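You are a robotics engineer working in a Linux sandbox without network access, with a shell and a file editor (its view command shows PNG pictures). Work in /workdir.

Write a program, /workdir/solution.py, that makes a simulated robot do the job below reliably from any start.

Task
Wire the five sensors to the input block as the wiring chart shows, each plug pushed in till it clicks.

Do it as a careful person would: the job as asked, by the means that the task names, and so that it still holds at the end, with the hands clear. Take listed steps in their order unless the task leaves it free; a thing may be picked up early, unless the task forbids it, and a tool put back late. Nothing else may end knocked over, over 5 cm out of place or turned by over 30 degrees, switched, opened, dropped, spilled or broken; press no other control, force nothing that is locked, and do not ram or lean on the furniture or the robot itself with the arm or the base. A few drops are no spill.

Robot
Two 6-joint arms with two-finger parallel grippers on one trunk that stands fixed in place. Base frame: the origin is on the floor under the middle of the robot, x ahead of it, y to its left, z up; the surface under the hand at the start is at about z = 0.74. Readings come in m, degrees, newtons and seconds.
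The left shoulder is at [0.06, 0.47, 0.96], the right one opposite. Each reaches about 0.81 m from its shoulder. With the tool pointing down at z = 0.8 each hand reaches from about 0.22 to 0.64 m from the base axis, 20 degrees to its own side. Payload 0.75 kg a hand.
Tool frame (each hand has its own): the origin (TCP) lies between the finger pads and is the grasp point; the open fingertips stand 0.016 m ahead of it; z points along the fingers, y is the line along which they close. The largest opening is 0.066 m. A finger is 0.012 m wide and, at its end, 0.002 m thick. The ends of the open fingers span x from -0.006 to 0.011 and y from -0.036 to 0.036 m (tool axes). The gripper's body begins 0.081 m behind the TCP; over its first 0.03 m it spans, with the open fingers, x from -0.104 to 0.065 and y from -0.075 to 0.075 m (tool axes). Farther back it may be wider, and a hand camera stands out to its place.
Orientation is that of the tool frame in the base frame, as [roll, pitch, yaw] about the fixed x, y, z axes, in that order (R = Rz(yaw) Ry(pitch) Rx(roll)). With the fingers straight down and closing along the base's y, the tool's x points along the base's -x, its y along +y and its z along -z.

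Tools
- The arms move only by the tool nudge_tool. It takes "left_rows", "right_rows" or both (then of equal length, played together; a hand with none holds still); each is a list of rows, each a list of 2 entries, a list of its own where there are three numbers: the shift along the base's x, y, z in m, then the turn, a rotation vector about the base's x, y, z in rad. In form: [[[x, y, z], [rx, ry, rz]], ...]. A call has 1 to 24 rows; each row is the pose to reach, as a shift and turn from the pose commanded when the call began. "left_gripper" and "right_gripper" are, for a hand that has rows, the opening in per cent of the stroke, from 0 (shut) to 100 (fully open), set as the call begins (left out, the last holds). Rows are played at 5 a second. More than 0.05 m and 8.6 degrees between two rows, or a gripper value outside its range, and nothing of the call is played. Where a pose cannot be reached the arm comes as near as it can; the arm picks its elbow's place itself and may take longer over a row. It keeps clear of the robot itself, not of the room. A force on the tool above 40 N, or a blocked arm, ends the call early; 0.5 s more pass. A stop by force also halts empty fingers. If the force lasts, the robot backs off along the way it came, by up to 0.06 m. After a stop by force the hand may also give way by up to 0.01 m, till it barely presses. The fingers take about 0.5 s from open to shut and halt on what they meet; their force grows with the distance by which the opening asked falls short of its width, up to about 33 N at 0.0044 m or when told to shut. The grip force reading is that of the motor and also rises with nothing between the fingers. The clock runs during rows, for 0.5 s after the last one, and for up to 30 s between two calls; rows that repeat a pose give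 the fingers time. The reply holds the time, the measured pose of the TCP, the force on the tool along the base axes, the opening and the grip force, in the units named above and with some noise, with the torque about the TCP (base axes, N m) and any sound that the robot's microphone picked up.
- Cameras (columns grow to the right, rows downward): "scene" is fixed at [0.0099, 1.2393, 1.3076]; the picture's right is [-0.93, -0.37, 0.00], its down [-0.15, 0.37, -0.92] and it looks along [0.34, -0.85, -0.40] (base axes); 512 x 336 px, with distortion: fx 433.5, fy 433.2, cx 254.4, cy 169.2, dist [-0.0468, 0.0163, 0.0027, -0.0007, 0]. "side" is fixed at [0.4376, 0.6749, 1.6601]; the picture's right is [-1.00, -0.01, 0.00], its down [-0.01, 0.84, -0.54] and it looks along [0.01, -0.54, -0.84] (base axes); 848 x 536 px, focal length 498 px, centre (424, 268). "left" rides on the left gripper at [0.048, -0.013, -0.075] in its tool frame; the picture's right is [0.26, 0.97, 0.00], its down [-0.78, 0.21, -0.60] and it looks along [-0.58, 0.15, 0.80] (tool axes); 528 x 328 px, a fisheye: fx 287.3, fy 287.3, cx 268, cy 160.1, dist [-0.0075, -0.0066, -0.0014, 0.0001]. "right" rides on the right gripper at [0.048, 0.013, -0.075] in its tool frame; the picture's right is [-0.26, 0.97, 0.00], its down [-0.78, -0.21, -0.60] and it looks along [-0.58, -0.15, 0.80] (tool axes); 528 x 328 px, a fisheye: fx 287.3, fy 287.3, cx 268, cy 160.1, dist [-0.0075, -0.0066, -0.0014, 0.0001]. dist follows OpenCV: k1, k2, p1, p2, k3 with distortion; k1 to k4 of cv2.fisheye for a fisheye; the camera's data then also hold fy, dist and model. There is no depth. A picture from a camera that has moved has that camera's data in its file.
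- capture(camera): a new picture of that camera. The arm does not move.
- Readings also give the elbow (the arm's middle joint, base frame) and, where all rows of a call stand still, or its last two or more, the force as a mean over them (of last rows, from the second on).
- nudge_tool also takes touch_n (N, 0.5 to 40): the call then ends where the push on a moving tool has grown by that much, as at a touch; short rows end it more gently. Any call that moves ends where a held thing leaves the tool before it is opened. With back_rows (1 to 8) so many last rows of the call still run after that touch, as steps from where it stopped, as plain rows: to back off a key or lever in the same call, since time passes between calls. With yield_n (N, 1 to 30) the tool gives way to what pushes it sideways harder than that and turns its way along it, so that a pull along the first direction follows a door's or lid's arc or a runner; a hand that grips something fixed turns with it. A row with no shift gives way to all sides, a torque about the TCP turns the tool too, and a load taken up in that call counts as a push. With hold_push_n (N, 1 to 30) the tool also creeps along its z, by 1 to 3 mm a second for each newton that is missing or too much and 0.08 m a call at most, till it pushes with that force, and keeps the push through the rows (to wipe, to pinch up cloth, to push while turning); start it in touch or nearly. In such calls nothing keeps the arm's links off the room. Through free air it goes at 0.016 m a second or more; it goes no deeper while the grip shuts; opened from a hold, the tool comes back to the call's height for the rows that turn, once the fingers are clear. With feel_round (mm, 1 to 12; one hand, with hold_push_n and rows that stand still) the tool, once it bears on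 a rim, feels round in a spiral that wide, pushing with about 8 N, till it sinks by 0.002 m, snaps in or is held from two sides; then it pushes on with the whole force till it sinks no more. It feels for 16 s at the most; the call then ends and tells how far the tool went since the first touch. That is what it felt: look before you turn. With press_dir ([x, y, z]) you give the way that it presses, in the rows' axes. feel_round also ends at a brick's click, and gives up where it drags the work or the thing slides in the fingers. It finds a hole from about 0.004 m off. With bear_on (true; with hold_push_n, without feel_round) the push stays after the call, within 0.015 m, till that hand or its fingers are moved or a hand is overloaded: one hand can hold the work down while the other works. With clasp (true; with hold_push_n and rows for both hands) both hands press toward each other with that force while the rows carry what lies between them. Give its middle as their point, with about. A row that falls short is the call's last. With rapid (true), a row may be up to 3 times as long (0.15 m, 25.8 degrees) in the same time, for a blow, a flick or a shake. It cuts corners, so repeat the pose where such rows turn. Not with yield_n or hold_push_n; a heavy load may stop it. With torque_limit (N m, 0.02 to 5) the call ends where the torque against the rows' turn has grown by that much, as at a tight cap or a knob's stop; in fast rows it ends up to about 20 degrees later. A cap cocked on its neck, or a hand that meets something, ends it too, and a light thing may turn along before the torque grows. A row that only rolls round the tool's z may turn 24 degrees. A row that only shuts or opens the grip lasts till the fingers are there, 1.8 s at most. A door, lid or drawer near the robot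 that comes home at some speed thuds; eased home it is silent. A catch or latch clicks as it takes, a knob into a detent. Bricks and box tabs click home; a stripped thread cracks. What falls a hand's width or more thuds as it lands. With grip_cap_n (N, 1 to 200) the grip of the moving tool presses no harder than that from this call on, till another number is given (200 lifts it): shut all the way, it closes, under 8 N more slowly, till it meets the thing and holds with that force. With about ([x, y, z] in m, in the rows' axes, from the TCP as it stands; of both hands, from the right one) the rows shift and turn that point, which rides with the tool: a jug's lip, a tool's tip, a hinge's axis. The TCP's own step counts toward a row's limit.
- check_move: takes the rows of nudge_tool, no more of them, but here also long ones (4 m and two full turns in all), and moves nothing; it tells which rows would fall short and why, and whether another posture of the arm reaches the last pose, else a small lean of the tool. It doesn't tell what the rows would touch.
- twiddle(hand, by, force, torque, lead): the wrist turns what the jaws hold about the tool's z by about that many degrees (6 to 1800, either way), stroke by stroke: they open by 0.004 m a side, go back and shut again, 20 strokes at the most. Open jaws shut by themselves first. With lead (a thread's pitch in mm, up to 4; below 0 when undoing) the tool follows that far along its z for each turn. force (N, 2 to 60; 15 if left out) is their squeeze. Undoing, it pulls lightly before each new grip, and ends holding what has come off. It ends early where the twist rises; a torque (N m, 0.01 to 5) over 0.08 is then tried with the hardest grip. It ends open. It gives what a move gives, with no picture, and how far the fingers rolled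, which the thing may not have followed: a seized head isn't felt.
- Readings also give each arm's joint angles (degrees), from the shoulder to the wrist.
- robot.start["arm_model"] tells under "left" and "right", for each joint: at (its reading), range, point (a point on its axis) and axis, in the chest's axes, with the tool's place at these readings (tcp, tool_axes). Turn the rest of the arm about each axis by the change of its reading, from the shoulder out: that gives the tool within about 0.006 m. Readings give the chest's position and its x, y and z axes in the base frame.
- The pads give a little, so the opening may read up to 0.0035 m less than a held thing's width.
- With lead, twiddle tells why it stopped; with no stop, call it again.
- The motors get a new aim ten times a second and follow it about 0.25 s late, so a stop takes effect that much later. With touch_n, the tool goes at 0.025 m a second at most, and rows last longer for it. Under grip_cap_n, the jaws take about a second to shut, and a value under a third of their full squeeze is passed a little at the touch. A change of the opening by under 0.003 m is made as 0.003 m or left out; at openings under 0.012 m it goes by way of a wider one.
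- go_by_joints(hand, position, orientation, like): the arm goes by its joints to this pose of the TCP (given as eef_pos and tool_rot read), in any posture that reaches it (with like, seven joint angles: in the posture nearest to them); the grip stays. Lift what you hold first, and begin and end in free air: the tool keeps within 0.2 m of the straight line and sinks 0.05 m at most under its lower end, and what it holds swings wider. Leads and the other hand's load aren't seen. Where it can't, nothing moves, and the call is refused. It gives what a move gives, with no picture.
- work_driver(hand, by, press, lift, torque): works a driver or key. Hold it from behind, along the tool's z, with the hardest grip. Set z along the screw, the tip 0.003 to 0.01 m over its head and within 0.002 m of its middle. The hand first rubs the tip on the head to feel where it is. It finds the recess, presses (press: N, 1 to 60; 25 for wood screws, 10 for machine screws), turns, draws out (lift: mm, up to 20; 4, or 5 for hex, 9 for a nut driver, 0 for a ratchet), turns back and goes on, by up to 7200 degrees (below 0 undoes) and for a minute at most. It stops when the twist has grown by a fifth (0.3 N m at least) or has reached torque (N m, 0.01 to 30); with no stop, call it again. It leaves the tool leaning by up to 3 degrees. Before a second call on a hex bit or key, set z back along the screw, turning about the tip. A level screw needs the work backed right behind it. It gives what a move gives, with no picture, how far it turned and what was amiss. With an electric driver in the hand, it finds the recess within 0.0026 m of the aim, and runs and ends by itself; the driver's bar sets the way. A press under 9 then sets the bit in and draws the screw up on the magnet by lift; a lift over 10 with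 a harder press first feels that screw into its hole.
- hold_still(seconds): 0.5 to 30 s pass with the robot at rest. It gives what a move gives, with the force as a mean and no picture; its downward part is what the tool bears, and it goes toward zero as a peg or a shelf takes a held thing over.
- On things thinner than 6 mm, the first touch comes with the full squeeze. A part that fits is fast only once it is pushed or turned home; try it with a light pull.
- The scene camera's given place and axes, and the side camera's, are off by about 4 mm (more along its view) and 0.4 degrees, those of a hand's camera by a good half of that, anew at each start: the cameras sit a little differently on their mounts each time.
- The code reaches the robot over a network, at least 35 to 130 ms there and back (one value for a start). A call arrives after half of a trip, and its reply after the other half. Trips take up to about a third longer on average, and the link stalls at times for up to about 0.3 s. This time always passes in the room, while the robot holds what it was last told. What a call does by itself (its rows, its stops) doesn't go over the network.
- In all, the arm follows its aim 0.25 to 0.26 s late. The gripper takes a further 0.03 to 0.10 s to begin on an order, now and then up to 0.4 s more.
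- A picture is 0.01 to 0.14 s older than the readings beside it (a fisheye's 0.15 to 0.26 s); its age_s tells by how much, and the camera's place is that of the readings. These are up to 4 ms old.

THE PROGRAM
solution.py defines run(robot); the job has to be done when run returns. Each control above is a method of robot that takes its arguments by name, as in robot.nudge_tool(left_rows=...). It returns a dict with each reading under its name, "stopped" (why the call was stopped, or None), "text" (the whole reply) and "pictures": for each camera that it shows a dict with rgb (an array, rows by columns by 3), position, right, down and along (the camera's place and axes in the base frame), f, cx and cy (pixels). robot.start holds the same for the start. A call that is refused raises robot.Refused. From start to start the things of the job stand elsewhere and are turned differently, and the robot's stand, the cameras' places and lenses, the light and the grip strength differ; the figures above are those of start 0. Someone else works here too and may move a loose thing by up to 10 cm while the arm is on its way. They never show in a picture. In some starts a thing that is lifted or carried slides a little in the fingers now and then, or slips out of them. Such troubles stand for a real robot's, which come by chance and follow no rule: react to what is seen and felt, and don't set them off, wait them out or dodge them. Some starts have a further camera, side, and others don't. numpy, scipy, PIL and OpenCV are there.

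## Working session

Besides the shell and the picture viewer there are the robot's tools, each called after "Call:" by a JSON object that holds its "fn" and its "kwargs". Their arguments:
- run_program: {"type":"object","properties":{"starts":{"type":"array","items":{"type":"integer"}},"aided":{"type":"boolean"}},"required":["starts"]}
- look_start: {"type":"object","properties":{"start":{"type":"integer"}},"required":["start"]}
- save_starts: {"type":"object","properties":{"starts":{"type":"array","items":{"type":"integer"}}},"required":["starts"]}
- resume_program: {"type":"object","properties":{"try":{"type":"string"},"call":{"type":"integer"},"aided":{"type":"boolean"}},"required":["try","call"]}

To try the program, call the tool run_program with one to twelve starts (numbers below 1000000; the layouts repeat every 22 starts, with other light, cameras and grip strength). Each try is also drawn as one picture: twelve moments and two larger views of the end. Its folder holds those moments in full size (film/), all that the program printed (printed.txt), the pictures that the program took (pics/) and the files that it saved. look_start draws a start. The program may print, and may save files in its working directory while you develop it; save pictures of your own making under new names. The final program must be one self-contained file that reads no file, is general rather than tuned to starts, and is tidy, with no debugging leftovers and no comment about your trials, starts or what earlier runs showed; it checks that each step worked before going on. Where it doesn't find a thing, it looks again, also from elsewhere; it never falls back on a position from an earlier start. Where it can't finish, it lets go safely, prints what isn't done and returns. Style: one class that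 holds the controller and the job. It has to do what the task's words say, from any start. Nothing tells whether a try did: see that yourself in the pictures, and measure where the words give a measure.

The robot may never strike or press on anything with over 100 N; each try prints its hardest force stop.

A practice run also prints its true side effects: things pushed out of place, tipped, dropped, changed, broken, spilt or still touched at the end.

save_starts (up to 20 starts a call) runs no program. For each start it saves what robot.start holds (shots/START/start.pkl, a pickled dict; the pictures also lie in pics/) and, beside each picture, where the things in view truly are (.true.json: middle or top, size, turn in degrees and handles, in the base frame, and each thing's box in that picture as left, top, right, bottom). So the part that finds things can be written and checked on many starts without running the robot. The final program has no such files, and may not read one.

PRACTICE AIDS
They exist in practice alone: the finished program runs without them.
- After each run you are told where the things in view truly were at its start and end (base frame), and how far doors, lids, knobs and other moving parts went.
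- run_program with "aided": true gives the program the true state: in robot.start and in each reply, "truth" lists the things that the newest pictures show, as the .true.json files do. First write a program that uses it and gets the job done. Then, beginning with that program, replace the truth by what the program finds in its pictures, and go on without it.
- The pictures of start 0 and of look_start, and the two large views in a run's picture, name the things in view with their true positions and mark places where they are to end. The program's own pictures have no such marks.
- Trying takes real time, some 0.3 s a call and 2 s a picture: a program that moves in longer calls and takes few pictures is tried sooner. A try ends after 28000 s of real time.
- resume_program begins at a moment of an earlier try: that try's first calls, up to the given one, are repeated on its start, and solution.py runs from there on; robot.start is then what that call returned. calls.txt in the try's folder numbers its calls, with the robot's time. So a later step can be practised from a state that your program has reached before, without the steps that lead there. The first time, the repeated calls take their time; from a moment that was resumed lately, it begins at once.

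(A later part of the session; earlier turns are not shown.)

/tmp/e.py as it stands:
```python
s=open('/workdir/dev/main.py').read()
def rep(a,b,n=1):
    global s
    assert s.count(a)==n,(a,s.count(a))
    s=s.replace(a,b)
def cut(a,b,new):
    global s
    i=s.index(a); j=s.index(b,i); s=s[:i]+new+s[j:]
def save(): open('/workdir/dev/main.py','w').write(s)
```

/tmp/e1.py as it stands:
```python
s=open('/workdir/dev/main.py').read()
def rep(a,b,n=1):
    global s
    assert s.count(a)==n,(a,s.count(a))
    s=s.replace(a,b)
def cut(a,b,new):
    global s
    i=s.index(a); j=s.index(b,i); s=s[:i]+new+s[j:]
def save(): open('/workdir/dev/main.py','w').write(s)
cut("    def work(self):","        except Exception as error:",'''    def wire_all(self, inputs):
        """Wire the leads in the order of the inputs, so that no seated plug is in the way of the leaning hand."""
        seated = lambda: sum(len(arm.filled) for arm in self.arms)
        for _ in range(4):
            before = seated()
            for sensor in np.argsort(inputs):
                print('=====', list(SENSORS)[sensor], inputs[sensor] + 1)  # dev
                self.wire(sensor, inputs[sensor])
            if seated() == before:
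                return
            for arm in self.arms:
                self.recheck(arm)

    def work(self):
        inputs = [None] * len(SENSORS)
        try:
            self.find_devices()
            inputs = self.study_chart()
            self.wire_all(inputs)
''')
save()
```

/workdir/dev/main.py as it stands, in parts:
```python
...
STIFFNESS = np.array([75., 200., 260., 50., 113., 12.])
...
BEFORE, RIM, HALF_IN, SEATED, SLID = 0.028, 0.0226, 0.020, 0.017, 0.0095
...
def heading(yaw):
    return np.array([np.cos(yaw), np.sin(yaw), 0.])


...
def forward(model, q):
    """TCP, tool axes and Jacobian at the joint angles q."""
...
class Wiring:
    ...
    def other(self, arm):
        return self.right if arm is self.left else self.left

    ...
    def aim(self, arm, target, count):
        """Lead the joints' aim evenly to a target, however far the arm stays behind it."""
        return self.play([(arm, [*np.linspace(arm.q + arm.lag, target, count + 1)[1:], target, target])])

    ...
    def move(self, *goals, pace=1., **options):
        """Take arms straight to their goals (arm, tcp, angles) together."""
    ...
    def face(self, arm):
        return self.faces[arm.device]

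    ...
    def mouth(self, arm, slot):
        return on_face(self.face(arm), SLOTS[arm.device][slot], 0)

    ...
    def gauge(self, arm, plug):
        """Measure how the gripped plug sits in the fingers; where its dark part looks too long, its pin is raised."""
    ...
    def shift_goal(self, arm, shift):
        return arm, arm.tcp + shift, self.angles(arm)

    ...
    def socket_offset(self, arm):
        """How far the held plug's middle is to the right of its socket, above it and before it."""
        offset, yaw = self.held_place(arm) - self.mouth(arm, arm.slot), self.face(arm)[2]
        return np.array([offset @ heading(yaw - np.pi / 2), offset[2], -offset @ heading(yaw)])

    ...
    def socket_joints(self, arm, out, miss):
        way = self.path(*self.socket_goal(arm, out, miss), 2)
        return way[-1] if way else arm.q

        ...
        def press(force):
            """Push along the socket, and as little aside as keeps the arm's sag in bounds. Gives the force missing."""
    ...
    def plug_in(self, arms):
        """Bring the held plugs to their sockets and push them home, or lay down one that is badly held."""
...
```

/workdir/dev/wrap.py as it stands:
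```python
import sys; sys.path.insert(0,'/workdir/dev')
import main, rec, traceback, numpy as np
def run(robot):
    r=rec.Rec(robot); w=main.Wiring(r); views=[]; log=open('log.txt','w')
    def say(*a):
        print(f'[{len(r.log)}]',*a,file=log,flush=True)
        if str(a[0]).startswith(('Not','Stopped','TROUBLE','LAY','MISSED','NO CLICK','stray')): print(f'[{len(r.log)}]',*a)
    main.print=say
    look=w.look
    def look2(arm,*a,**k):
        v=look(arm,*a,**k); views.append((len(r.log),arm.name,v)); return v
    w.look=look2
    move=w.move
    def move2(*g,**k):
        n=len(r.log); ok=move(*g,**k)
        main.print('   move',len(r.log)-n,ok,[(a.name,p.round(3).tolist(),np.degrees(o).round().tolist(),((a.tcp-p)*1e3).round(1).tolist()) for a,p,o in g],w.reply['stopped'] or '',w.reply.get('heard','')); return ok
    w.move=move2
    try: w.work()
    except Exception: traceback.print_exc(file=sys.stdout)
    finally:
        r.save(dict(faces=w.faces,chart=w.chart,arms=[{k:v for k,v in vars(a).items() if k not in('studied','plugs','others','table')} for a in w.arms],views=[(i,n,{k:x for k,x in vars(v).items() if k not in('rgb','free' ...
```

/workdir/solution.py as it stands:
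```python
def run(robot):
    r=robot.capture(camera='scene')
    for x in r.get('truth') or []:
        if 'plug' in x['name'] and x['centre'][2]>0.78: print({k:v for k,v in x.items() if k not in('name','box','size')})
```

Call:
{"fn": "resume_program", "kwargs": {"try": "038_start334", "call": 241, "aided": true}}

```text
start 334: the program ran to its end; ended at 358 s after 1 calls; force stops 0; side effects: none; picture: runs/041_start334/film.png
truly, at the start (base frame, m): sensor lead middle [0.298, 0.085, 0.743]; sensor plug middle [0.299, 0.42, 0.747], turned 0.0 degrees; sensor plug middle [0.297, -0.249, 0.747], turned -179.0 degrees; sensor lead middle [0.343, 0.125, 0.743]; sensor plug middle [0.334, 0.46, 0.747], turned -178.0 degrees; sensor plug middle [0.354, -0.21, 0.747], turned -178.0 degrees; sensor lead middle [0.461, -0.033, 0.743]; sensor plug middle [0.476, 0.302, 0.747], turned 180.0 degrees; sensor plug middle [0.444, -0.367, 0.747], turned 177.0 degrees; sensor lead middle [0.397, 0.101, 0.744]; sensor plug middle [0.407, 0.43, 0.746], turned 2.0 degrees; sensor plug middle [0.436, -0.226, 0.748], turned -161.0 degrees; sensor lead middle [0.417, 0.035, 0.743]; sensor plug middle [0.442, 0.368, 0.746], turned 176.0 degrees; sensor plug middle [0.396, -0.296, 0.746], turned -16.0 degrees
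truly, at the end (base frame, m): sensor lead middle [0.298, 0.085, 0.743]; sensor plug middle [0.3, 0.42, 0.747], turned 0.0 degrees; sensor plug middle [0.297, -0.249, 0.747], turned 180.0 degrees; sensor lead middle [0.341, 0.125, 0.743]; sensor plug middle [0.334, 0.458, 0.747], turned 180.0 degrees; sensor plug middle [0.354, -0.21, 0.747], turned -178.0 degrees; sensor lead middle [0.346, 0.126, 0.759]; sensor plug middle [0.5, 0.295, 0.789], turned 86.0 degrees; sensor plug middle [0.5, -0.05, 0.79], turned 79.0 degrees; sensor lead middle [0.378, 0.093, 0.762]; sensor plug middle [0.5, 0.191, 0.79], turned -90.0 degrees; sensor plug middle [0.498, -0.134, 0.79], turned -89.0 degrees; sensor lead middle [0.401, 0.132, 0.759]; sensor plug middle [0.5, 0.399, 0.79], turned 90.0 degrees; sensor plug middle [0.5, -0.092, 0.79], turned 90.0 degrees; wiring chart middle [0.708, 0.177, 0.873], turned -81.0 degrees
{'centre': [0.5, 0.295, 0.789], 'yaw': 86.0, 'tilt': 91, 'foot_top_z': [0.78, 0.799]}
{'centre': [0.5, -0.05, 0.79], 'yaw': 79.0, 'tilt': 90, 'foot_top_z': [0.783, 0.798]}
{'centre': [0.5, 0.191, 0.79], 'yaw': -90.0, 'tilt': 91, 'foot_top_z': [0.78, 0.799]}
{'centre': [0.498, -0.134, 0.79], 'yaw': -89.0, 'tilt': 89, 'foot_top_z': [0.781, 0.8]}
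{'centre': [0.5, 0.399, 0.79], 'yaw': 90.0, 'tilt': 91, 'foot_top_z': [0.78, 0.799]}
{'centre': [0.5, -0.092, 0.79], 'yaw': 90.0, 'tilt': 90, 'foot_top_z': [0.781, 0.799]}
```

```bash
cd /workdir && cat > dev/exp.py <<'EOF'
arm=w.right
def T(tag):
    r=robot.capture(camera='scene'); t=r.get('truth') or []
    m=w.mouth(arm,arm.slot)
    for x in t:
        if 'plug' in x['name'] and np.linalg.norm(np.array(x['centre'])-m)<0.03: print('   TRUTH',tag,x['centre'],x.get('tilt'),x.get('foot_top_z'),x['yaw'],(w.socket_offset(arm)*1e3).round(1),arm.force.round(),w.reply.get('heard'),w.reply['stopped'])
T('first')
yaw=w.face(arm)[2]; miss=(0,0)
jacobian = forward(arm.model, w.socket_joints(arm, HALF_IN, miss) + arm.offset)[2]
give = jacobian[:3].T / STIFFNESS[:, None]
q0=arm.q+arm.lag
for f in (4,8,12,16,20):
    w.aim(arm,q0+give@(f*heading(yaw)),3); T(12+f)
w.aim(arm,arm.q,2); T('rest')
q0=arm.q
for f in (4,8,12,16,20,24,28):
    w.aim(arm,q0-give@(f*heading(yaw)),3); T(-f)
EOF
python3 - <<'EOF'
import json
json.dump({"old":"main_v11","run":"038_start334","calls":[238],"method":"aim"},open('/workdir/dev/resume.json','w'))
EOF
echo 0 > dev/count; cp dev/resume.py solution.py
```

```text
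(no output)
```

Call:
{"fn": "resume_program", "kwargs": {"try": "038_start334", "call": 238, "aided": true}}

```text
start 334: the program ran to its end; ended at 392 s after 27 calls; force stops 0; side effects: sw lead3 b is still touched; sw lead4 is still touched; picture: runs/042_start334/film.png
truly, at the start (base frame, m): sensor lead middle [0.298, 0.085, 0.743]; sensor plug middle [0.299, 0.42, 0.747], turned 0.0 degrees; sensor plug middle [0.297, -0.249, 0.747], turned -179.0 degrees; sensor lead middle [0.343, 0.125, 0.743]; sensor plug middle [0.334, 0.46, 0.747], turned -178.0 degrees; sensor plug middle [0.354, -0.21, 0.747], turned -178.0 degrees; sensor lead middle [0.461, -0.033, 0.743]; sensor plug middle [0.476, 0.302, 0.747], turned 180.0 degrees; sensor plug middle [0.444, -0.367, 0.747], turned 177.0 degrees; sensor lead middle [0.397, 0.101, 0.744]; sensor plug middle [0.407, 0.43, 0.746], turned 2.0 degrees; sensor plug middle [0.436, -0.226, 0.748], turned -161.0 degrees; sensor lead middle [0.417, 0.035, 0.743]; sensor plug middle [0.442, 0.368, 0.746], turned 176.0 degrees; sensor plug middle [0.396, -0.296, 0.746], turned -16.0 degrees
truly, at the end (base frame, m): sensor lead middle [0.295, 0.085, 0.743]; sensor plug middle [0.299, 0.42, 0.747], turned -2.0 degrees; sensor plug middle [0.297, -0.249, 0.747], turned 180.0 degrees; sensor lead middle [0.34, 0.125, 0.743]; sensor plug middle [0.334, 0.459, 0.747], turned 179.0 degrees; sensor plug middle [0.354, -0.21, 0.747], turned -178.0 degrees; sensor lead middle [0.347, 0.131, 0.759]; sensor plug middle [0.5, 0.295, 0.789], turned 86.0 degrees; sensor plug middle [0.5, -0.05, 0.79], turned 81.0 degrees; sensor lead middle [0.366, 0.115, 0.759]; sensor plug middle [0.5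, 0.191, 0.79], turned -90.0 degrees; sensor plug middle [0.439, -0.094, 0.779], turned -85.0 degrees; sensor lead middle [0.388, 0.159, 0.756]; sensor plug middle [0.5, 0.399, 0.79], turned 90.0 degrees; sensor plug middle [0.499, -0.091, 0.789], turned 90.0 degrees; wiring chart middle [0.708, 0.177, 0.873], turned -81.0 degrees
[238]    TRUTH first [0.498, -0.134, 0.79] 89 [0.781, 0.8] -89.0 [ 0.8 -0.5 15.4] [-22.  -8.   4.] None None
[239]    TRUTH 16 [0.5, -0.134, 0.79] 89 [0.781, 0.8] -89.0 [ 0.9 -0.4 13.8] [-20.  -4.   4.] None None
[240]    TRUTH 20 [0.5, -0.134, 0.79] 89 [0.781, 0.8] -90.0 [ 1.1 -0.4 13.8] [-30.  -8.   2.] None None
[241]    TRUTH 24 [0.5, -0.134, 0.79] 89 [0.781, 0.8] -90.0 [ 1.3 -0.5 13.7] [-30.  -6.   0.] None None
[242]    TRUTH 28 [0.5, -0.134, 0.79] 90 [0.781, 0.8] -90.0 [ 1.6 -0.7 13.4] [-37.  -9.  -0.] None None
[243]    TRUTH 32 [0.5, -0.134, 0.79] 90 [0.781, 0.799] -90.0 [-0.1 -0.8 12.2] [0. 0. 0.] None stopped in row 4 (right hand): the arm was blocked; the commanded pose is now the measured one
[244]    TRUTH rest [0.5, -0.134, 0.79] 90 [0.781, 0.799] -90.0 [ 0.  -0.8 12.2] [ 2.  2. -1.] None None
[245]    TRUTH -4 [0.5, -0.134, 0.79] 90 [0.781, 0.799] -90.0 [-0.3 -0.9 12.2] [11.  7.  2.] None None
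[246]    TRUTH -8 [0.5, -0.134, 0.79] 90 [0.781, 0.799] -90.0 [-0.4 -0.8 12.4] [ 8. -1. -2.] None None
[247]    TRUTH -12 [0.5, -0.134, 0.79] 90 [0.781, 0.799] -90.0 [-0.7 -0.9 12.3] [20.  7.  1.] None None
[248]    TRUTH -16 [0.5, -0.134, 0.79] 90 [0.781, 0.799] -90.0 [-1.1 -1.1 12.7] [24.  8.  0.] None None
[249]    TRUTH -20 [0.498, -0.134, 0.79] 90 [0.781, 0.799] -90.0 [-1.2 -0.9 14.1] [24.  5.  4.] None None
```

```bash
cd /workdir && cat /tmp/e.py - > /tmp/e1.py <<'EOF'
rep("            press(12)","            press(18)")
save()
EOF
python3 /tmp/e1.py; cat > dev/exp.py <<'EOF'
arm,seen=a
w.gauge(arm,seen); print((arm.held.place*1e3).round(1))
arm.stray=None
w.move(w.shift_goal(w.other(arm), [0, arm.side * 0.02, 0]), pace=0.5)
w.move(w.shift_goal(arm, [0,0,0.018]), pace=0.5, **{arm.name + '_gripper': 0})
w.plug_in([w.left,w.right])
print(w.left.filled,w.right.filled)
EOF
python3 - <<'EOF'
import json
json.dump({"old":"main_v9","run":"031_start313","calls":[123],"method":"gauge"},open('/workdir/dev/resume.json','w'))
EOF
echo 0 > dev/count; cp dev/resume.py solution.py
```

```text
(no output)
```

Call:
{"fn": "resume_program", "kwargs": {"try": "031_start313", "call": 123, "aided": false}}

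```text
start 313: the program ran to its end; ended at 264 s after 35 calls; force stops 0; side effects: none; picture: runs/043_start313/film.png
truly, at the start (base frame, m): sensor lead middle [0.314, -0.091, 0.744]; sensor plug middle [0.319, 0.239, 0.747], turned -178.0 degrees; sensor plug middle [0.352, -0.421, 0.746], turned 6.0 degrees; sensor lead middle [0.268, 0.062, 0.743]; sensor plug middle [0.254, 0.394, 0.747], turned -176.0 degrees; sensor plug middle [0.316, -0.264, 0.747], turned -165.0 degrees; sensor lead middle [0.306, -0.013, 0.743]; sensor plug middle [0.325, 0.319, 0.746], turned -1.0 degrees; sensor plug middle [0.286, -0.344, 0.746], turned -170.0 degrees; sensor lead middle [0.388, 0.07, 0.743]; sensor plug middle [0.358, 0.397, 0.747], turned -174.0 degrees; sensor plug middle [0.437, -0.254, 0.747], turned -8.0 degrees; sensor lead middle [0.42, 0.024, 0.744]; sensor plug middle [0.441, 0.357, 0.746], turned 176.0 degrees; sensor plug middle [0.401, -0.31, 0.746], turned -3.0 degrees; wiring chart middle [0.671, -0.004, 0.873], turned -78.0 degrees
truly, at the end (base frame, m): sensor lead middle [0.292, -0.093, 0.744]; sensor plug middle [0.287, 0.234, 0.746], turned 163.0 degrees; sensor plug middle [0.352, -0.421, 0.746], turned 7.0 degrees; sensor lead middle [0.261, 0.063, 0.743]; sensor plug middle [0.254, 0.396, 0.747], turned -176.0 degrees; sensor plug middle [0.316, -0.265, 0.747], turned -165.0 degrees; sensor lead middle [0.282, -0.012, 0.744]; sensor plug middle [0.322, 0.316, 0.746], turned -20.0 degrees; sensor plug middle [0.285, -0.346, 0.746], turned -175.0 degrees; sensor lead middle [0.348, 0.046, 0.759]; sensor plug middle [0.45, 0.245, 0.79], turned 90.0 degrees; sensor plug middle [0.449, -0.1, 0.791], turned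 84.0 degrees; sensor lead middle [0.375, 0.026, 0.744]; sensor plug middle [0.443, 0.352, 0.746], turned 172.0 degrees; sensor plug middle [0.392, -0.294, 0.746], turned 27.0 degrees; wiring chart middle [0.671, -0.004, 0.873], turned -78.0 degrees
[124]   place [ 0.1 -0.6 10.8] ends [-0.8  2.5]
[124] [-1.   0.   4.4]
[131] firm left [-0. -0.] 0.0118 [-4.1 -4.9] 
[132] firm right [ 0. -0.] 0.0118 [-0.  -0.5] 
[133] push left 2 0.033   [-32.1  -1.6  -0.2] [-0.1  0.1 -0.1] [-4.  4.  2.]
[134] push left 2 0.0305   [-30.9   0.8  -0.2] [-0.1  0.1 -0. ] [-5.  3.  2.]
[135] push left 2 0.028   [-27.8   0.3   0. ] [ 0.3 -0.2 -0. ] [-7.  4.  1.]
[136] push left 2 0   [-24.   -0.2   0.9] [ 0.4 -0.2 -0. ] [-8.  4.  3.] [0. 0. 0.] [ 1. -0. -2.]
[137] push left 2 5   [-22.6  -0.1   1. ] [-0.3 -0.2  0. ] [-10.   3.   3.] [ 5. -0.  0.] [ 4.  1. -2.]
[138] push left 2 10   [-22.4  -0.5   0.8] [-0.1 -0.2 -0. ] [-20.   6.   4.] [10. -0.  0.] [13. -1. -4.]
[139] push left 2 14   [-22.3  -0.9   0.6] [-0.1 -0.3 -0. ] [-22.   5.   3.] [14. -0.  0.] [15. -0. -3.]
[140] push left 2 17   [-21.   -0.8   0.9] [-0.1 -0.1  0.1] [-22.   2.   1.] [17. -0.  0.] [15.  2.  0.]
[141] push left 2 20   [-20.5  -1.    0.9] [-0.2 -0.1  0.2] [-30.   7.   1.] [20. -0.  0.] [23. -2. -1.]
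[142] push left 2 23   [-19.7  -1.1   1.1] [-0.2  0.1  0.2] [-28.   4.   0.] [23. -0.  0.] [21. -0.  0.]
[143] push left 2 26  snap [-11.7  -1.    4.6] [-0.4  1.1 -0.1] [-25.   1.  -2.] [26. -0.  0.] [18.  4.  3.]
[144] push left 2 18   [-11.4  -0.8   4.5] [-0.6  0.6  0.3] [-30.   6.   7.] [18. -0.  0.] [23. -2. -6.]
[145] try left [0. 0.] [-0.3  0.  27.8] click 0.0115 26
[148] push right 0 0.033   [-34.7  -0.9  -1.9] [-0.1 -0.3 -0.1] [-2. -1. -0.]
[149] push right 0 0.0305   [-31.7   0.3   1.3] [-0.1 -0.   0. ] [-6. -7.  1.]
[150] push right 0 0.028   [-28.4  -0.5   0.9] [-0.2  0.1  0. ] [-6. -6.  2.]
[151] push right 0 0   [-22.6  -0.    1.3] [-0.1  0.1 -0.1] [-7. -7.  2.] [0. 0. 0.] [0. 0. 0.]
[152] push right 0 5   [-20.4  -0.5   1.3] [ 0.6 -0.  -0.3] [-8. -4.  1.] [5. 0. 0.] [ 1. -3.  2.]
[153] push right 0 10   [-18.6  -0.6   1.1] [ 0.7  0.3 -0.2] [-14.  -7.   1.] [10.  0.  0.] [8. 0. 1.]
[154] push right 0 14  snap [-15.3  -0.5   1. ] [ 0.8  0.6 -0.2] [-17.  -4.  -1.] [14.  0.  0.] [10. -2.  3.]
[155] push right 0 18   [-14.4  -0.1   0.6] [ 0.8  0.5 -0.4] [-23.  -3.   2.] [18.  0.  0.] [16. -4. -0.]
[156] try right [0. 0.] [ 0.3  0.9 28.4] click 0.0147 14
[158] [np.int64(2)] [np.int64(0)]
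```

```bash
cd /workdir && cat >> /tmp/f.py <<'EOF'
print('gauge')
seen=set()
for r in rows:
    g=r[6][1]-r[6][0]
    if g>0.4 and (r[0],tuple(r[6])) not in seen: seen.add((r[0],tuple(r[6]))); print(round(g,1),r)
EOF
python3 /tmp/f.py | sed -n '/^gauge/,$p'
```

```text
gauge
2.2 ('023_start133', '209', 'right', [-0.2, -0.3], 0.0119, 'rim', [2.1, 4.3, -5.3, 1.5, 11.3], '-0.3 -0.7 28.6')
3.1 ('023_start205', '133', 'right', [-0.1, 0.2], 0.0117, 'stuck', [-3.2, -0.1, -6.5, -2.2, 13.9], '-0.1 -1.  28.6')
1.7 ('023_start205', '171', 'right', [0.0, 0.3], 0.0117, 'stuck', [-1.0, 0.7, -0.6, 1.0, 11.7], '-0.   0.8 28.1')
2.5 ('023_start205', '209', 'right', [0.0, 0.0], 0.0117, 'stuck', [-1.2, 1.3, 0.4, -1.0, 11.3], ' 0.4  0.5 27.9')
2.5 ('023_start205', '285', 'right', [-0.3, -0.0], 0.0117, 'rim', [-1.0, 1.5, -0.5, -1.1, 11.8], '-0.4 -0.1 28.3')
1.2 ('023_start205', '363', 'right', [-0.2, 0.0], 0.0117, 'stuck', [-0.5, 0.7, -0.7, -0.1, 11.7], ' 1.7 -1.  28.6')
2.7 ('023_start205', '401', 'right', [0.0, 0.0], 0.0117, 'rim', [-0.5, 2.2, -0.4, -0.2, 11.5], ' 1.3  0.  27.3')
1.2 ('023_start205', '450', 'right', [-0.2, 0.2], 0.0117, 'stuck', [0.3, 1.5, -0.4, 0.1, 11.6], '-1.7 -0.4 28.2')
0.6 ('031_start307', '105', 'right', [0.0, 0.0], 0.012, 'click', [0.2, 0.8, -0.5, 1.1, 14.2], '-0.7 -0.2 28.9')
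1.7 ('031_start309', '420', 'right', [-0.0, -2.5], 0.0126, 'click', [-2.8, -1.1, -0.8, -1.3, 11.3], ' 0.1 -0.3 29.7')
3.3 ('031_start313', '134', 'left', [-0.3, -0.3], 0.0118, 'rim', [-0.8, 2.5, 0.1, -0.6, 10.8], ' 0.5 -0.6 27.8')
```

```bash
cd /workdir && cat /tmp/e.py - > /tmp/e1.py <<'EOF'
rep("[0.0006, 0.0014, 0.004], [0, 0.003, 0.008]","[0.0006, 0.0014, 0.0035], [0, 0.003, 0.007]")
save()
EOF
python3 /tmp/e1.py; cp dev/main.py dev/main_v12.py; cp dev/wrap.py solution.py
```

```text
(no output)
```

Call:
{"fn": "run_program", "kwargs": {"starts": [329,333,339,340,341,342,343,344,345,346,347,349]}}

```text
start 329: the program ran to its end; ended at 690 s after 458 calls; force stops 7, the hardest at 40 N; side effects: none; picture: runs/044_start329/film.png
truly, at the start (base frame, m): sensor lead middle [0.419, 0.118, 0.743]; sensor plug middle [0.401, 0.452, 0.747], turned 3.0 degrees; sensor plug middle [0.436, -0.216, 0.747], turned -176.0 degrees; sensor lead middle [0.536, 0.233, 0.743]; sensor plug middle [0.488, 0.561, 0.746], turned -179.0 degrees; sensor plug middle [0.601, -0.095, 0.746], turned 8.0 degrees; sensor lead middle [0.486, 0.155, 0.743]; sensor plug middle [0.48, 0.49, 0.747], turned 0.0 degrees; sensor plug middle [0.49, -0.18, 0.747], turned -179.0 degrees; sensor lead middle [0.526, 0.193, 0.744]; sensor plug middle [0.521, 0.527, 0.746], turned -176.0 degrees; sensor plug middle [0.521, -0.141, 0.746], turned -1.0 degrees; sensor lead middle [0.562, 0.098, 0.744]; sensor plug middle [0.582, 0.432, 0.746], turned 180.0 degrees; sensor plug middle [0.543, -0.236, 0.746], turned -3.0 degrees
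truly, at the end (base frame, m): sensor lead middle [0.485, 0.092, 0.77]; sensor plug middle [0.599, 0.343, 0.789], turned -69.0 degrees; sensor plug middle [0.6, -0.16, 0.79], turned -66.0 degrees; sensor lead middle [0.487, 0.25, 0.756]; sensor plug middle [0.599, 0.499, 0.789], turned 87.0 degrees; sensor plug middle [0.599, 0.008, 0.789], turned -102.0 degrees; sensor lead middle [0.489, 0.19, 0.762]; sensor plug middle [0.6, 0.447, 0.79], turned -89.0 degrees; sensor plug middle [0.599, -0.075, 0.789], turned -95.0 degrees; sensor lead middle [0.478, 0.149, 0.759]; sensor plug middle [0.6, 0.291, 0.79], turned -90.0 degrees; sensor plug middle [0.6, -0.034, 0.79], turned -89.0 degrees; sensor lead middle [0.472, 0.223, 0.758]; sensor plug middle [0.6, 0.395, 0.79], turned 89.0 degrees; sensor plug middle [0.599, 0.05, 0.789], turned -94.0 degrees
[80] LAY DOWN right [ 0.426 -0.278  0.765]
[91] stray right [ 0.425 -0.279  0.747] [ 0.423 -0.28   0.747]
[173] LAY DOWN right [ 0.426 -0.278  0.765]
[184] stray right [ 0.425 -0.279  0.747] [ 0.422 -0.281  0.747]
[368] NO CLICK right rim

start 333: the program ran to its end; ended at 582 s after 397 calls; force stops 0; side effects: none; picture: runs/044_start333/film.png
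truly, at the start (base frame, m): sensor lead middle [0.348, -0.031, 0.743]; sensor plug middle [0.339, 0.303, 0.747], turned 1.0 degrees; sensor plug middle [0.357, -0.366, 0.747], turned -177.0 degrees; sensor lead middle [0.386, 0.053, 0.743]; sensor plug middle [0.394, 0.387, 0.746], turned -178.0 degrees; sensor plug middle [0.386, -0.28, 0.746], turned 5.0 degrees; sensor lead middle [0.374, -0.032, 0.743]; sensor plug middle [0.374, 0.3, 0.747], turned -177.0 degrees; sensor plug middle [0.412, -0.361, 0.747], turned -175.0 degrees; sensor lead middle [0.463, -0.071, 0.743]; sensor plug middle [0.476, 0.264, 0.747], turned -3.0 degrees; sensor plug middle [0.449, -0.405, 0.747], turned 178.0 degrees; sensor lead middle [0.508, -0.01, 0.743]; sensor plug middle [0.532, 0.324, 0.747], turned 177.0 degrees; sensor plug middle [0.485, -0.344, 0.747], turned 176.0 degrees
truly, at the end (base frame, m): sensor lead middle [0.434, -0.108, 0.764]; sensor plug middle [0.549, 0.143, 0.789], turned -83.0 degrees; sensor plug middle [0.55, -0.36, 0.79], turned -90.0 degrees; sensor lead middle [0.406, -0.044, 0.757]; sensor plug middle [0.55, 0.091, 0.79], turned 87.0 degrees; sensor plug middle [0.55, -0.234, 0.79], turned 92.0 degrees; sensor lead middle [0.447, -0.014, 0.769]; sensor plug middle [0.549, 0.247, 0.789], turned 85.0 degrees; sensor plug middle [0.55, -0.276, 0.789], turned 93.0 degrees; sensor lead middle [0.441, 0.054, 0.757]; sensor plug middle [0.55, 0.299, 0.79], turned 82.0 degrees; sensor plug middle [0.55, -0.192, 0.79], turned -118.0 degrees; sensor lead middle [0.41, 0.026, 0.756]; sensor plug middle [0.55, 0.195, 0.79], turned 89.0 degrees; sensor plug middle [0.55, -0.15, 0.79], turned -151.0 degrees
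[335] TROUBLE a plug slipped out of the right hand
[339] stray right [ 0.44  -0.348  0.812] [ 0.421 -0.358  0.747]

start 339: the program ran to its end; ended at 630 s after 413 calls; force stops 3, the hardest at 49 N; side effects: none; picture: runs/044_start339/film.png
truly, at the start (base frame, m): sensor lead middle [0.244, -0.057, 0.743]; sensor plug middle [0.267, 0.272, 0.747], turned -180.0 degrees; sensor plug middle [0.242, -0.388, 0.747], turned -177.0 degrees; sensor lead middle [0.286, -0.122, 0.744]; sensor plug middle [0.219, 0.203, 0.747], turned 22.0 degrees; sensor plug middle [0.323, -0.454, 0.746], turned -172.0 degrees; sensor lead middle [0.362, -0.116, 0.743]; sensor plug middle [0.355, 0.218, 0.747], turned -176.0 degrees; sensor plug middle [0.368, -0.451, 0.747], turned -179.0 degrees; sensor lead middle [0.329, -0.017, 0.743]; sensor plug middle [0.336, 0.317, 0.747], turned -2.0 degrees; sensor plug middle [0.35, -0.349, 0.747], turned -166.0 degrees; sensor lead middle [0.439, -0.196, 0.743]; sensor plug middle [0.393, 0.136, 0.747], turned -172.0 degrees; sensor plug middle [0.488, -0.527, 0.747], turned -171.0 degrees; wiring chart middle [0.686, -0.148, 0.873], turned -74.0 degrees
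truly, at the end (base frame, m): sensor lead middle [0.335, -0.105, 0.765]; sensor plug middle [0.45, 0.143, 0.789], turned 86.0 degrees; sensor plug middle [0.45, -0.36, 0.791], turned -85.0 degrees; sensor lead middle [0.339, 0.046, 0.758]; sensor plug middle [0.449, 0.298, 0.789], turned -83.0 degrees; sensor plug middle [0.45, -0.192, 0.79], turned -91.0 degrees; sensor lead middle [0.333, -0.026, 0.759]; sensor plug middle [0.45, 0.091, 0.79], turned -90.0 degrees; sensor plug middle [0.45, -0.234, 0.79], turned -90.0 degrees; sensor lead middle [0.347, -0.014, 0.759]; sensor plug middle [0.45, 0.247, 0.79], turned -89.0 degrees; sensor plug middle [0.45, -0.276, 0.791], turned 30.0 degrees; sensor lead middle [0.313, 0.016, 0.759]; sensor plug middle [0.45, 0.195, 0.79], turned 85.0 degrees; sensor plug middle [0.45, -0.15, 0.79], turned -91.0 degrees
[238] NO CLICK left stuck

start 340: the program ran to its end; ended at 607 s after 398 calls; force stops 0; side effects: none; picture: runs/044_start340/film.png
truly, at the start (base frame, m): sensor lead middle [0.354, -0.116, 0.746]; sensor plug middle [0.317, 0.21, 0.746], turned 6.0 degrees; sensor plug middle [0.388, -0.439, 0.746], turned 166.0 degrees; sensor lead middle [0.354, 0.084, 0.744]; sensor plug middle [0.369, 0.418, 0.746], turned 179.0 degrees; sensor plug middle [0.347, -0.25, 0.746], turned 5.0 degrees; sensor lead middle [0.38, -0.042, 0.743]; sensor plug middle [0.392, 0.292, 0.747], turned 180.0 degrees; sensor plug middle [0.359, -0.375, 0.747], turned 178.0 degrees; sensor lead middle [0.426, 0.069, 0.743]; sensor plug middle [0.45, 0.403, 0.747], turned -4.0 degrees; sensor plug middle [0.401, -0.265, 0.747], turned 177.0 degrees; sensor lead middle [0.461, -0.104, 0.743]; sensor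 plug middle [0.446, 0.231, 0.747], turned -177.0 degrees; sensor plug middle [0.478, -0.438, 0.747], turned -177.0 degrees
truly, at the end (base frame, m): sensor lead middle [0.397, 0.029, 0.762]; sensor plug middle [0.5, 0.297, 0.79], turned -89.0 degrees; sensor plug middle [0.5, -0.226, 0.79], turned -93.0 degrees; sensor lead middle [0.393, -0.05, 0.762]; sensor plug middle [0.499, 0.193, 0.789], turned 87.0 degrees; sensor plug middle [0.5, -0.31, 0.789], turned 94.0 degrees; sensor lead middle [0.367, 0.088, 0.756]; sensor plug middle [0.5, 0.245, 0.79], turned 19.0 degrees; sensor plug middle [0.5, -0.1, 0.79], turned 92.0 degrees; sensor lead middle [0.401, 0.114, 0.754]; sensor plug middle [0.499, 0.349, 0.789], turned 81.0 degrees; sensor plug middle [0.5, -0.142, 0.79], turned 121.0 degrees; sensor lead middle [0.411, -0.045, 0.757]; sensor plug middle [0.5, 0.141, 0.79], turned 89.0 degrees; sensor plug middle [0.5, -0.184, 0.789], turned 165.0 degrees

start 341: the program ran to its end; ended at 601 s after 390 calls; force stops 0; side effects: none; picture: runs/044_start341/film.png
truly, at the start (base frame, m): sensor lead middle [0.367, -0.043, 0.743]; sensor plug middle [0.352, 0.281, 0.747], turned -9.0 degrees; sensor plug middle [0.388, -0.367, 0.747], turned -26.0 degrees; sensor lead middle [0.362, -0.074, 0.744]; sensor plug middle [0.383, 0.26, 0.746], turned -5.0 degrees; sensor plug middle [0.343, -0.408, 0.746], turned 176.0 degrees; sensor lead middle [0.409, 0.046, 0.744]; sensor plug middle [0.421, 0.378, 0.746], turned -177.0 degrees; sensor plug middle [0.423, -0.285, 0.746], turned 3.0 degrees; sensor lead middle [0.417, 0.044, 0.743]; sensor plug middle [0.377, 0.371, 0.747], turned -171.0 degrees; sensor plug middle [0.462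, -0.284, 0.747], turned -175.0 degrees; sensor lead middle [0.513, 0.042, 0.743]; sensor plug middle [0.527, 0.376, 0.747], turned 179.0 degrees; sensor plug middle [0.499, -0.293, 0.747], turned 178.0 degrees
truly, at the end (base frame, m): sensor lead middle [0.436, -0.054, 0.762]; sensor plug middle [0.55, 0.193, 0.79], turned -89.0 degrees; sensor plug middle [0.55, -0.31, 0.79], turned 39.0 degrees; sensor lead middle [0.414, -0.021, 0.758]; sensor plug middle [0.55, 0.141, 0.789], turned -86.0 degrees; sensor plug middle [0.55, -0.184, 0.79], turned -92.0 degrees; sensor lead middle [0.446, 0.037, 0.762]; sensor plug middle [0.55, 0.297, 0.79], turned 91.0 degrees; sensor plug middle [0.549, -0.226, 0.789], turned 97.0 degrees; sensor lead middle [0.443, 0.095, 0.761]; sensor plug middle [0.55, 0.349, 0.789], turned -39.0 degrees; sensor plug middle [0.55, -0.142, 0.79], turned 91.0 degrees; sensor lead middle [0.461, 0.071, 0.758]; sensor plug middle [0.55, 0.245, 0.789], turned 85.0 degrees; sensor plug middle [0.55, -0.1, 0.79], turned -86.0 degrees

start 342: the program ran to its end; ended at 651 s after 418 calls; force stops 1, the hardest at 40 N; side effects: none; picture: runs/044_start342/film.png
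truly, at the start (base frame, m): sensor lead middle [0.316, 0.105, 0.743]; sensor plug middle [0.317, 0.44, 0.747], turned 0.0 degrees; sensor plug middle [0.315, -0.23, 0.747], turned 180.0 degrees; sensor lead middle [0.37, 0.165, 0.745]; sensor plug middle [0.372, 0.499, 0.747], turned 180.0 degrees; sensor plug middle [0.348, -0.167, 0.746], turned -13.0 degrees; sensor lead middle [0.335, 0.017, 0.745]; sensor plug middle [0.385, 0.346, 0.746], turned 167.0 degrees; sensor plug middle [0.328, -0.316, 0.746], turned -1.0 degrees; sensor lead middle [0.389, 0.055, 0.743]; sensor plug middle [0.419, 0.388, 0.747], turned -5.0 degrees; sensor plug middle [0.358, -0.279, 0.747], turned 176.0 degrees; sensor lead middle [0.443, 0.045, 0.743]; sensor plug middle [0.457, 0.38, 0.747], turned 179.0 degrees; sensor plug middle [0.431, -0.289, 0.747], turned 178.0 degrees
truly, at the end (base frame, m): sensor lead middle [0.385, 0.041, 0.766]; sensor plug middle [0.5, 0.293, 0.789], turned -81.0 degrees; sensor plug middle [0.5, -0.21, 0.789], turned 144.0 degrees; sensor lead middle [0.398, 0.141, 0.763]; sensor plug middle [0.499, 0.397, 0.789], turned 92.0 degrees; sensor plug middle [0.499, -0.126, 0.789], turned 89.0 degrees; sensor lead middle [0.358, 0.054, 0.759]; sensor plug middle [0.499, 0.241, 0.789], turned 94.0 degrees; sensor plug middle [0.5, -0.084, 0.79], turned 90.0 degrees; sensor lead middle [0.386, 0.195, 0.76]; sensor plug middle [0.5, 0.449, 0.79], turned -81.0 degrees; sensor plug middle [0.5, -0.042, 0.79], turned -148.0 degrees; sensor lead middle [0.376, 0.133, 0.758]; sensor plug middle [0.499, 0.345, 0.79], turned 87.0 degrees; sensor plug middle [0.5, 0.0, 0.79], turned -91.0 degrees

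start 343: the program ran to its end; ended at 675 s after 455 calls; force stops 3, the hardest at 40 N; side effects: none; picture: runs/044_start343/film.png
truly, at the start (base frame, m): sensor lead middle [0.339, 0.066, 0.743]; sensor plug middle [0.305, 0.399, 0.747], turned 6.0 degrees; sensor plug middle [0.374, -0.267, 0.747], turned 3.0 degrees; sensor lead middle [0.37, 0.253, 0.743]; sensor plug middle [0.374, 0.587, 0.747], turned 180.0 degrees; sensor plug middle [0.391, -0.08, 0.747], turned -168.0 degrees; sensor lead middle [0.423, 0.099, 0.744]; sensor plug middle [0.375, 0.42, 0.747], turned -173.0 degrees; sensor plug middle [0.494, -0.226, 0.747], turned -175.0 degrees; sensor lead middle [0.406, 0.18, 0.743]; sensor plug middle [0.41, 0.51, 0.746], turned 9.0 degrees; sensor plug middle [0.398, -0.153, 0.747], turned 177.0 degrees; sensor lead middle [0.461, 0.057, 0.743]; sensor plug middle [0.481, 0.387, 0.746], turned -3.0 degrees; sensor plug middle [0.42, -0.272, 0.746], turned 178.0 degrees
truly, at the end (base frame, m): sensor lead middle [0.394, 0.19, 0.763]; sensor plug middle [0.5, 0.446, 0.79], turned -84.0 degrees; sensor plug middle [0.5, -0.076, 0.79], turned 103.0 degrees; sensor lead middle [0.391, 0.19, 0.763]; sensor plug middle [0.499, 0.291, 0.791], turned 160.0 degrees; sensor plug middle [0.5, -0.034, 0.79], turned -99.0 degrees; sensor lead middle [0.348, 0.223, 0.758]; sensor plug middle [0.5, 0.395, 0.79], turned 89.0 degrees; sensor plug middle [0.5, 0.05, 0.79], turned 118.0 degrees; sensor lead middle [0.386, 0.248, 0.756]; sensor plug middle [0.5, 0.499, 0.79], turned -72.0 degrees; sensor plug middle [0.5, 0.008, 0.79], turned -102.0 degrees; sensor lead middle [0.401, 0.074, 0.765]; sensor plug middle [0.5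, 0.343, 0.79], turned -87.0 degrees; sensor plug middle [0.5, -0.16, 0.79], turned 90.0 degrees

start 344: the program ran to its end; ended at 582 s after 382 calls; force stops 2, the hardest at 40 N; side effects: none; picture: runs/044_start344/film.png
truly, at the start (base frame, m): sensor lead middle [0.35, 0.007, 0.743]; sensor plug middle [0.335, 0.342, 0.747], turned 2.0 degrees; sensor plug middle [0.364, -0.327, 0.747], turned -177.0 degrees; sensor lead middle [0.376, 0.075, 0.743]; sensor plug middle [0.366, 0.41, 0.747], turned -178.0 degrees; sensor plug middle [0.387, -0.259, 0.747], turned -178.0 degrees; sensor lead middle [0.526, 0.108, 0.743]; sensor plug middle [0.527, 0.442, 0.747], turned -8.0 degrees; sensor plug middle [0.523, -0.226, 0.747], turned 179.0 degrees; sensor lead middle [0.45, 0.02, 0.743]; sensor plug middle [0.475, 0.354, 0.747], turned -4.0 degrees; sensor plug middle [0.425, -0.314, 0.747], turned 176.0 degrees; sensor lead middle [0.495, 0.049, 0.743]; sensor plug middle [0.539, 0.371, 0.748], turned -57.0 degrees; sensor plug middle [0.504, -0.284, 0.747], turned 178.0 degrees
truly, at the end (base frame, m): sensor lead middle [0.446, 0.085, 0.766]; sensor plug middle [0.55, 0.347, 0.79], turned -89.0 degrees; sensor plug middle [0.55, -0.176, 0.79], turned -103.0 degrees; sensor lead middle [0.436, -0.008, 0.766]; sensor plug middle [0.55, 0.243, 0.79], turned -28.0 degrees; sensor plug middle [0.55, -0.26, 0.79], turned 43.0 degrees; sensor lead middle [0.432, 0.158, 0.758]; sensor plug middle [0.55, 0.399, 0.79], turned 90.0 degrees; sensor plug middle [0.55, -0.092, 0.79], turned -120.0 degrees; sensor lead middle [0.419, 0.036, 0.756]; sensor plug middle [0.55, 0.191, 0.79], turned -89.0 degrees; sensor plug middle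 [0.55, -0.134, 0.79], turned 112.0 degrees; sensor lead middle [0.416, 0.093, 0.757]; sensor plug middle [0.55, 0.295, 0.79], turned 89.0 degrees; sensor plug middle [0.55, -0.05, 0.79], turned -92.0 degrees

start 345: the program ran to its end; ended at 617 s after 419 calls; force stops 0; side effects: none; picture: runs/044_start345/film.png
truly, at the start (base frame, m): sensor lead middle [0.32, -0.047, 0.743]; sensor plug middle [0.312, 0.287, 0.746], turned 1.0 degrees; sensor plug middle [0.34, -0.38, 0.747], turned -160.0 degrees; sensor lead middle [0.392, 0.131, 0.743]; sensor plug middle [0.446, 0.457, 0.747], turned 171.0 degrees; sensor plug middle [0.354, -0.199, 0.747], turned -9.0 degrees; sensor lead middle [0.455, -0.084, 0.743]; sensor plug middle [0.48, 0.25, 0.747], turned 179.0 degrees; sensor plug middle [0.43, -0.418, 0.747], turned 176.0 degrees; sensor lead middle [0.419, 0.031, 0.743]; sensor plug middle [0.403, 0.363, 0.748], turned -156.0 degrees; sensor plug middle [0.414, -0.301, 0.747], turned 0.0 degrees; sensor lead middle [0.367, -0.144, 0.743]; sensor plug middle [0.449, 0.178, 0.747], turned -23.0 degrees; sensor plug middle [0.302, -0.471, 0.747], turned 169.0 degrees
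truly, at the end (base frame, m): sensor lead middle [0.395, -0.05, 0.756]; sensor plug middle [0.499, 0.193, 0.789], turned 84.0 degrees; sensor plug middle [0.5, -0.31, 0.789], turned 97.0 degrees; sensor lead middle [0.405, 0.051, 0.759]; sensor plug middle [0.499, 0.297, 0.789], turned -83.0 degrees; sensor plug middle [0.5, -0.226, 0.79], turned -91.0 degrees; sensor lead middle [0.36, 0.046, 0.755]; sensor plug middle [0.5, 0.245, 0.79], turned 89.0 degrees; sensor plug middle [0.5, -0.1, 0.79], turned 120.0 degrees; sensor lead middle [0.394, -0.02, 0.757]; sensor plug middle [0.499, 0.142, 0.79], turned 90.0 degrees; sensor plug middle [0.499, -0.184, 0.789], turned 95.0 degrees; sensor lead middle [0.41, 0.072, 0.76]; sensor plug middle [0.499, 0.348, 0.79], turned -84.0 degrees; sensor plug middle [0.499, -0.142, 0.789], turned -93.0 degrees

start 346: the program ran to its end; ended at 562 s after 384 calls; force stops 1, the hardest at 40 N; side effects: none; picture: runs/044_start346/film.png
truly, at the start (base frame, m): sensor lead middle [0.29, 0.097, 0.743]; sensor plug middle [0.295, 0.432, 0.747], turned -1.0 degrees; sensor plug middle [0.285, -0.238, 0.747], turned -180.0 degrees; sensor lead middle [0.364, -0.018, 0.743]; sensor plug middle [0.345, 0.316, 0.747], turned -176.0 degrees; sensor plug middle [0.383, -0.353, 0.747], turned -177.0 degrees; sensor lead middle [0.382, 0.098, 0.743]; sensor plug middle [0.373, 0.432, 0.747], turned -175.0 degrees; sensor plug middle [0.39, -0.237, 0.747], turned -178.0 degrees; sensor lead middle [0.446, 0.12, 0.743]; sensor plug middle [0.466, 0.454, 0.747], turned -4.0 degrees; sensor plug middle [0.425, -0.214, 0.747], turned 177.0 degrees; sensor lead middle [0.485, 0.023, 0.743]; sensor plug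 middle [0.474, 0.358, 0.747], turned -177.0 degrees; sensor plug middle [0.498, -0.311, 0.747], turned -178.0 degrees
truly, at the end (base frame, m): sensor lead middle [0.386, -0.009, 0.765]; sensor plug middle [0.5, 0.243, 0.79], turned -87.0 degrees; sensor plug middle [0.5, -0.26, 0.79], turned 144.0 degrees; sensor lead middle [0.348, 0.024, 0.757]; sensor plug middle [0.5, 0.191, 0.79], turned 89.0 degrees; sensor plug middle [0.499, -0.134, 0.789], turned 95.0 degrees; sensor lead middle [0.397, 0.086, 0.76]; sensor plug middle [0.5, 0.347, 0.79], turned -86.0 degrees; sensor plug middle [0.5, -0.176, 0.79], turned -102.0 degrees; sensor lead middle [0.389, 0.156, 0.757]; sensor plug middle [0.5, 0.399, 0.79], turned 90.0 degrees; sensor plug middle [0.5, -0.092, 0.79], turned -100.0 degrees; sensor lead middle [0.361, 0.129, 0.761]; sensor plug middle [0.5, 0.295, 0.79], turned 89.0 degrees; sensor plug middle [0.499, -0.05, 0.79], turned 93.0 degrees

start 347: the program ran to its end; ended at 584 s after 398 calls; force stops 0; side effects: none; picture: runs/044_start347/film.png
truly, at the start (base frame, m): sensor lead middle [0.248, 0.044, 0.743]; sensor plug middle [0.247, 0.379, 0.747], turned 0.0 degrees; sensor plug middle [0.249, -0.291, 0.747], turned -179.0 degrees; sensor lead middle [0.282, 0.121, 0.743]; sensor plug middle [0.289, 0.456, 0.747], turned 179.0 degrees; sensor plug middle [0.275, -0.214, 0.747], turned 179.0 degrees; sensor lead middle [0.337, -0.005, 0.743]; sensor plug middle [0.343, 0.329, 0.747], turned -178.0 degrees; sensor plug middle [0.331, -0.34, 0.747], turned 179.0 degrees; sensor lead middle [0.409, 0.152, 0.743]; sensor plug middle [0.436, 0.48, 0.746], turned -7.0 degrees; sensor plug middle [0.364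, -0.168, 0.747], turned 159.0 degrees; sensor lead middle [0.401, 0.026, 0.745]; sensor plug middle [0.403, 0.356, 0.746], turned -8.0 degrees; sensor plug middle [0.368, -0.303, 0.746], turned 174.0 degrees
truly, at the end (base frame, m): sensor lead middle [0.337, -0.008, 0.76]; sensor plug middle [0.45, 0.243, 0.79], turned -90.0 degrees; sensor plug middle [0.45, -0.26, 0.791], turned -85.0 degrees; sensor lead middle [0.345, 0.084, 0.76]; sensor plug middle [0.45, 0.347, 0.79], turned -88.0 degrees; sensor plug middle [0.45, -0.176, 0.79], turned -95.0 degrees; sensor lead middle [0.292, 0.026, 0.759]; sensor plug middle [0.45, 0.191, 0.79], turned -89.0 degrees; sensor plug middle [0.45, -0.134, 0.79], turned -91.0 degrees; sensor lead middle [0.365, 0.178, 0.756]; sensor plug middle [0.45, 0.295, 0.79], turned -90.0 degrees; sensor plug middle [0.449, -0.049, 0.789], turned -98.0 degrees; sensor lead middle [0.348, 0.137, 0.757]; sensor plug middle [0.45, 0.399, 0.79], turned -89.0 degrees; sensor plug middle [0.45, -0.092, 0.789], turned -93.0 degrees

start 349: the program ran to its end; ended at 579 s after 382 calls; force stops 0; side effects: none; picture: runs/044_start349/film.png
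truly, at the start (base frame, m): sensor lead middle [0.346, 0.044, 0.743]; sensor plug middle [0.341, 0.379, 0.747], turned 1.0 degrees; sensor plug middle [0.35, -0.29, 0.747], turned -178.0 degrees; sensor lead middle [0.389, 0.025, 0.743]; sensor plug middle [0.394, 0.36, 0.747], turned 180.0 degrees; sensor plug middle [0.385, -0.31, 0.747], turned 179.0 degrees; sensor lead middle [0.477, 0.063, 0.743]; sensor plug middle [0.503, 0.394, 0.746], turned 1.0 degrees; sensor plug middle [0.437, -0.268, 0.746], turned 175.0 degrees; sensor lead middle [0.488, 0.051, 0.744]; sensor plug middle [0.441, 0.37, 0.746], turned -7.0 degrees; sensor plug middle [0.533, -0.268, 0.747], turned 177.0 degrees; sensor lead middle [0.499, -0.033, 0.743]; sensor plug middle [0.516, 0.3, 0.747], turned -3.0 degrees; sensor plug middle [0.481, -0.365, 0.747], turned -173.0 degrees
truly, at the end (base frame, m): sensor lead middle [0.446, 0.037, 0.761]; sensor plug middle [0.55, 0.297, 0.79], turned -90.0 degrees; sensor plug middle [0.55, -0.226, 0.79], turned -91.0 degrees; sensor lead middle [0.44, -0.048, 0.76]; sensor plug middle [0.55, 0.193, 0.79], turned 136.0 degrees; sensor plug middle [0.55, -0.31, 0.79], turned -91.0 degrees; sensor lead middle [0.434, 0.107, 0.757]; sensor plug middle [0.55, 0.349, 0.79], turned 89.0 degrees; sensor plug middle [0.549, -0.142, 0.789], turned -96.0 degrees; sensor lead middle [0.409, 0.033, 0.76]; sensor plug middle [0.55, 0.245, 0.79], turned -86.0 degrees; sensor plug middle [0.55, -0.1, 0.79], turned -100.0 degrees; sensor lead middle [0.466, 0.003, 0.756]; sensor plug middle [0.55, 0.141, 0.79], turned 90.0 degrees; sensor plug middle [0.55, -0.184, 0.789], turned 136.0 degrees
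```

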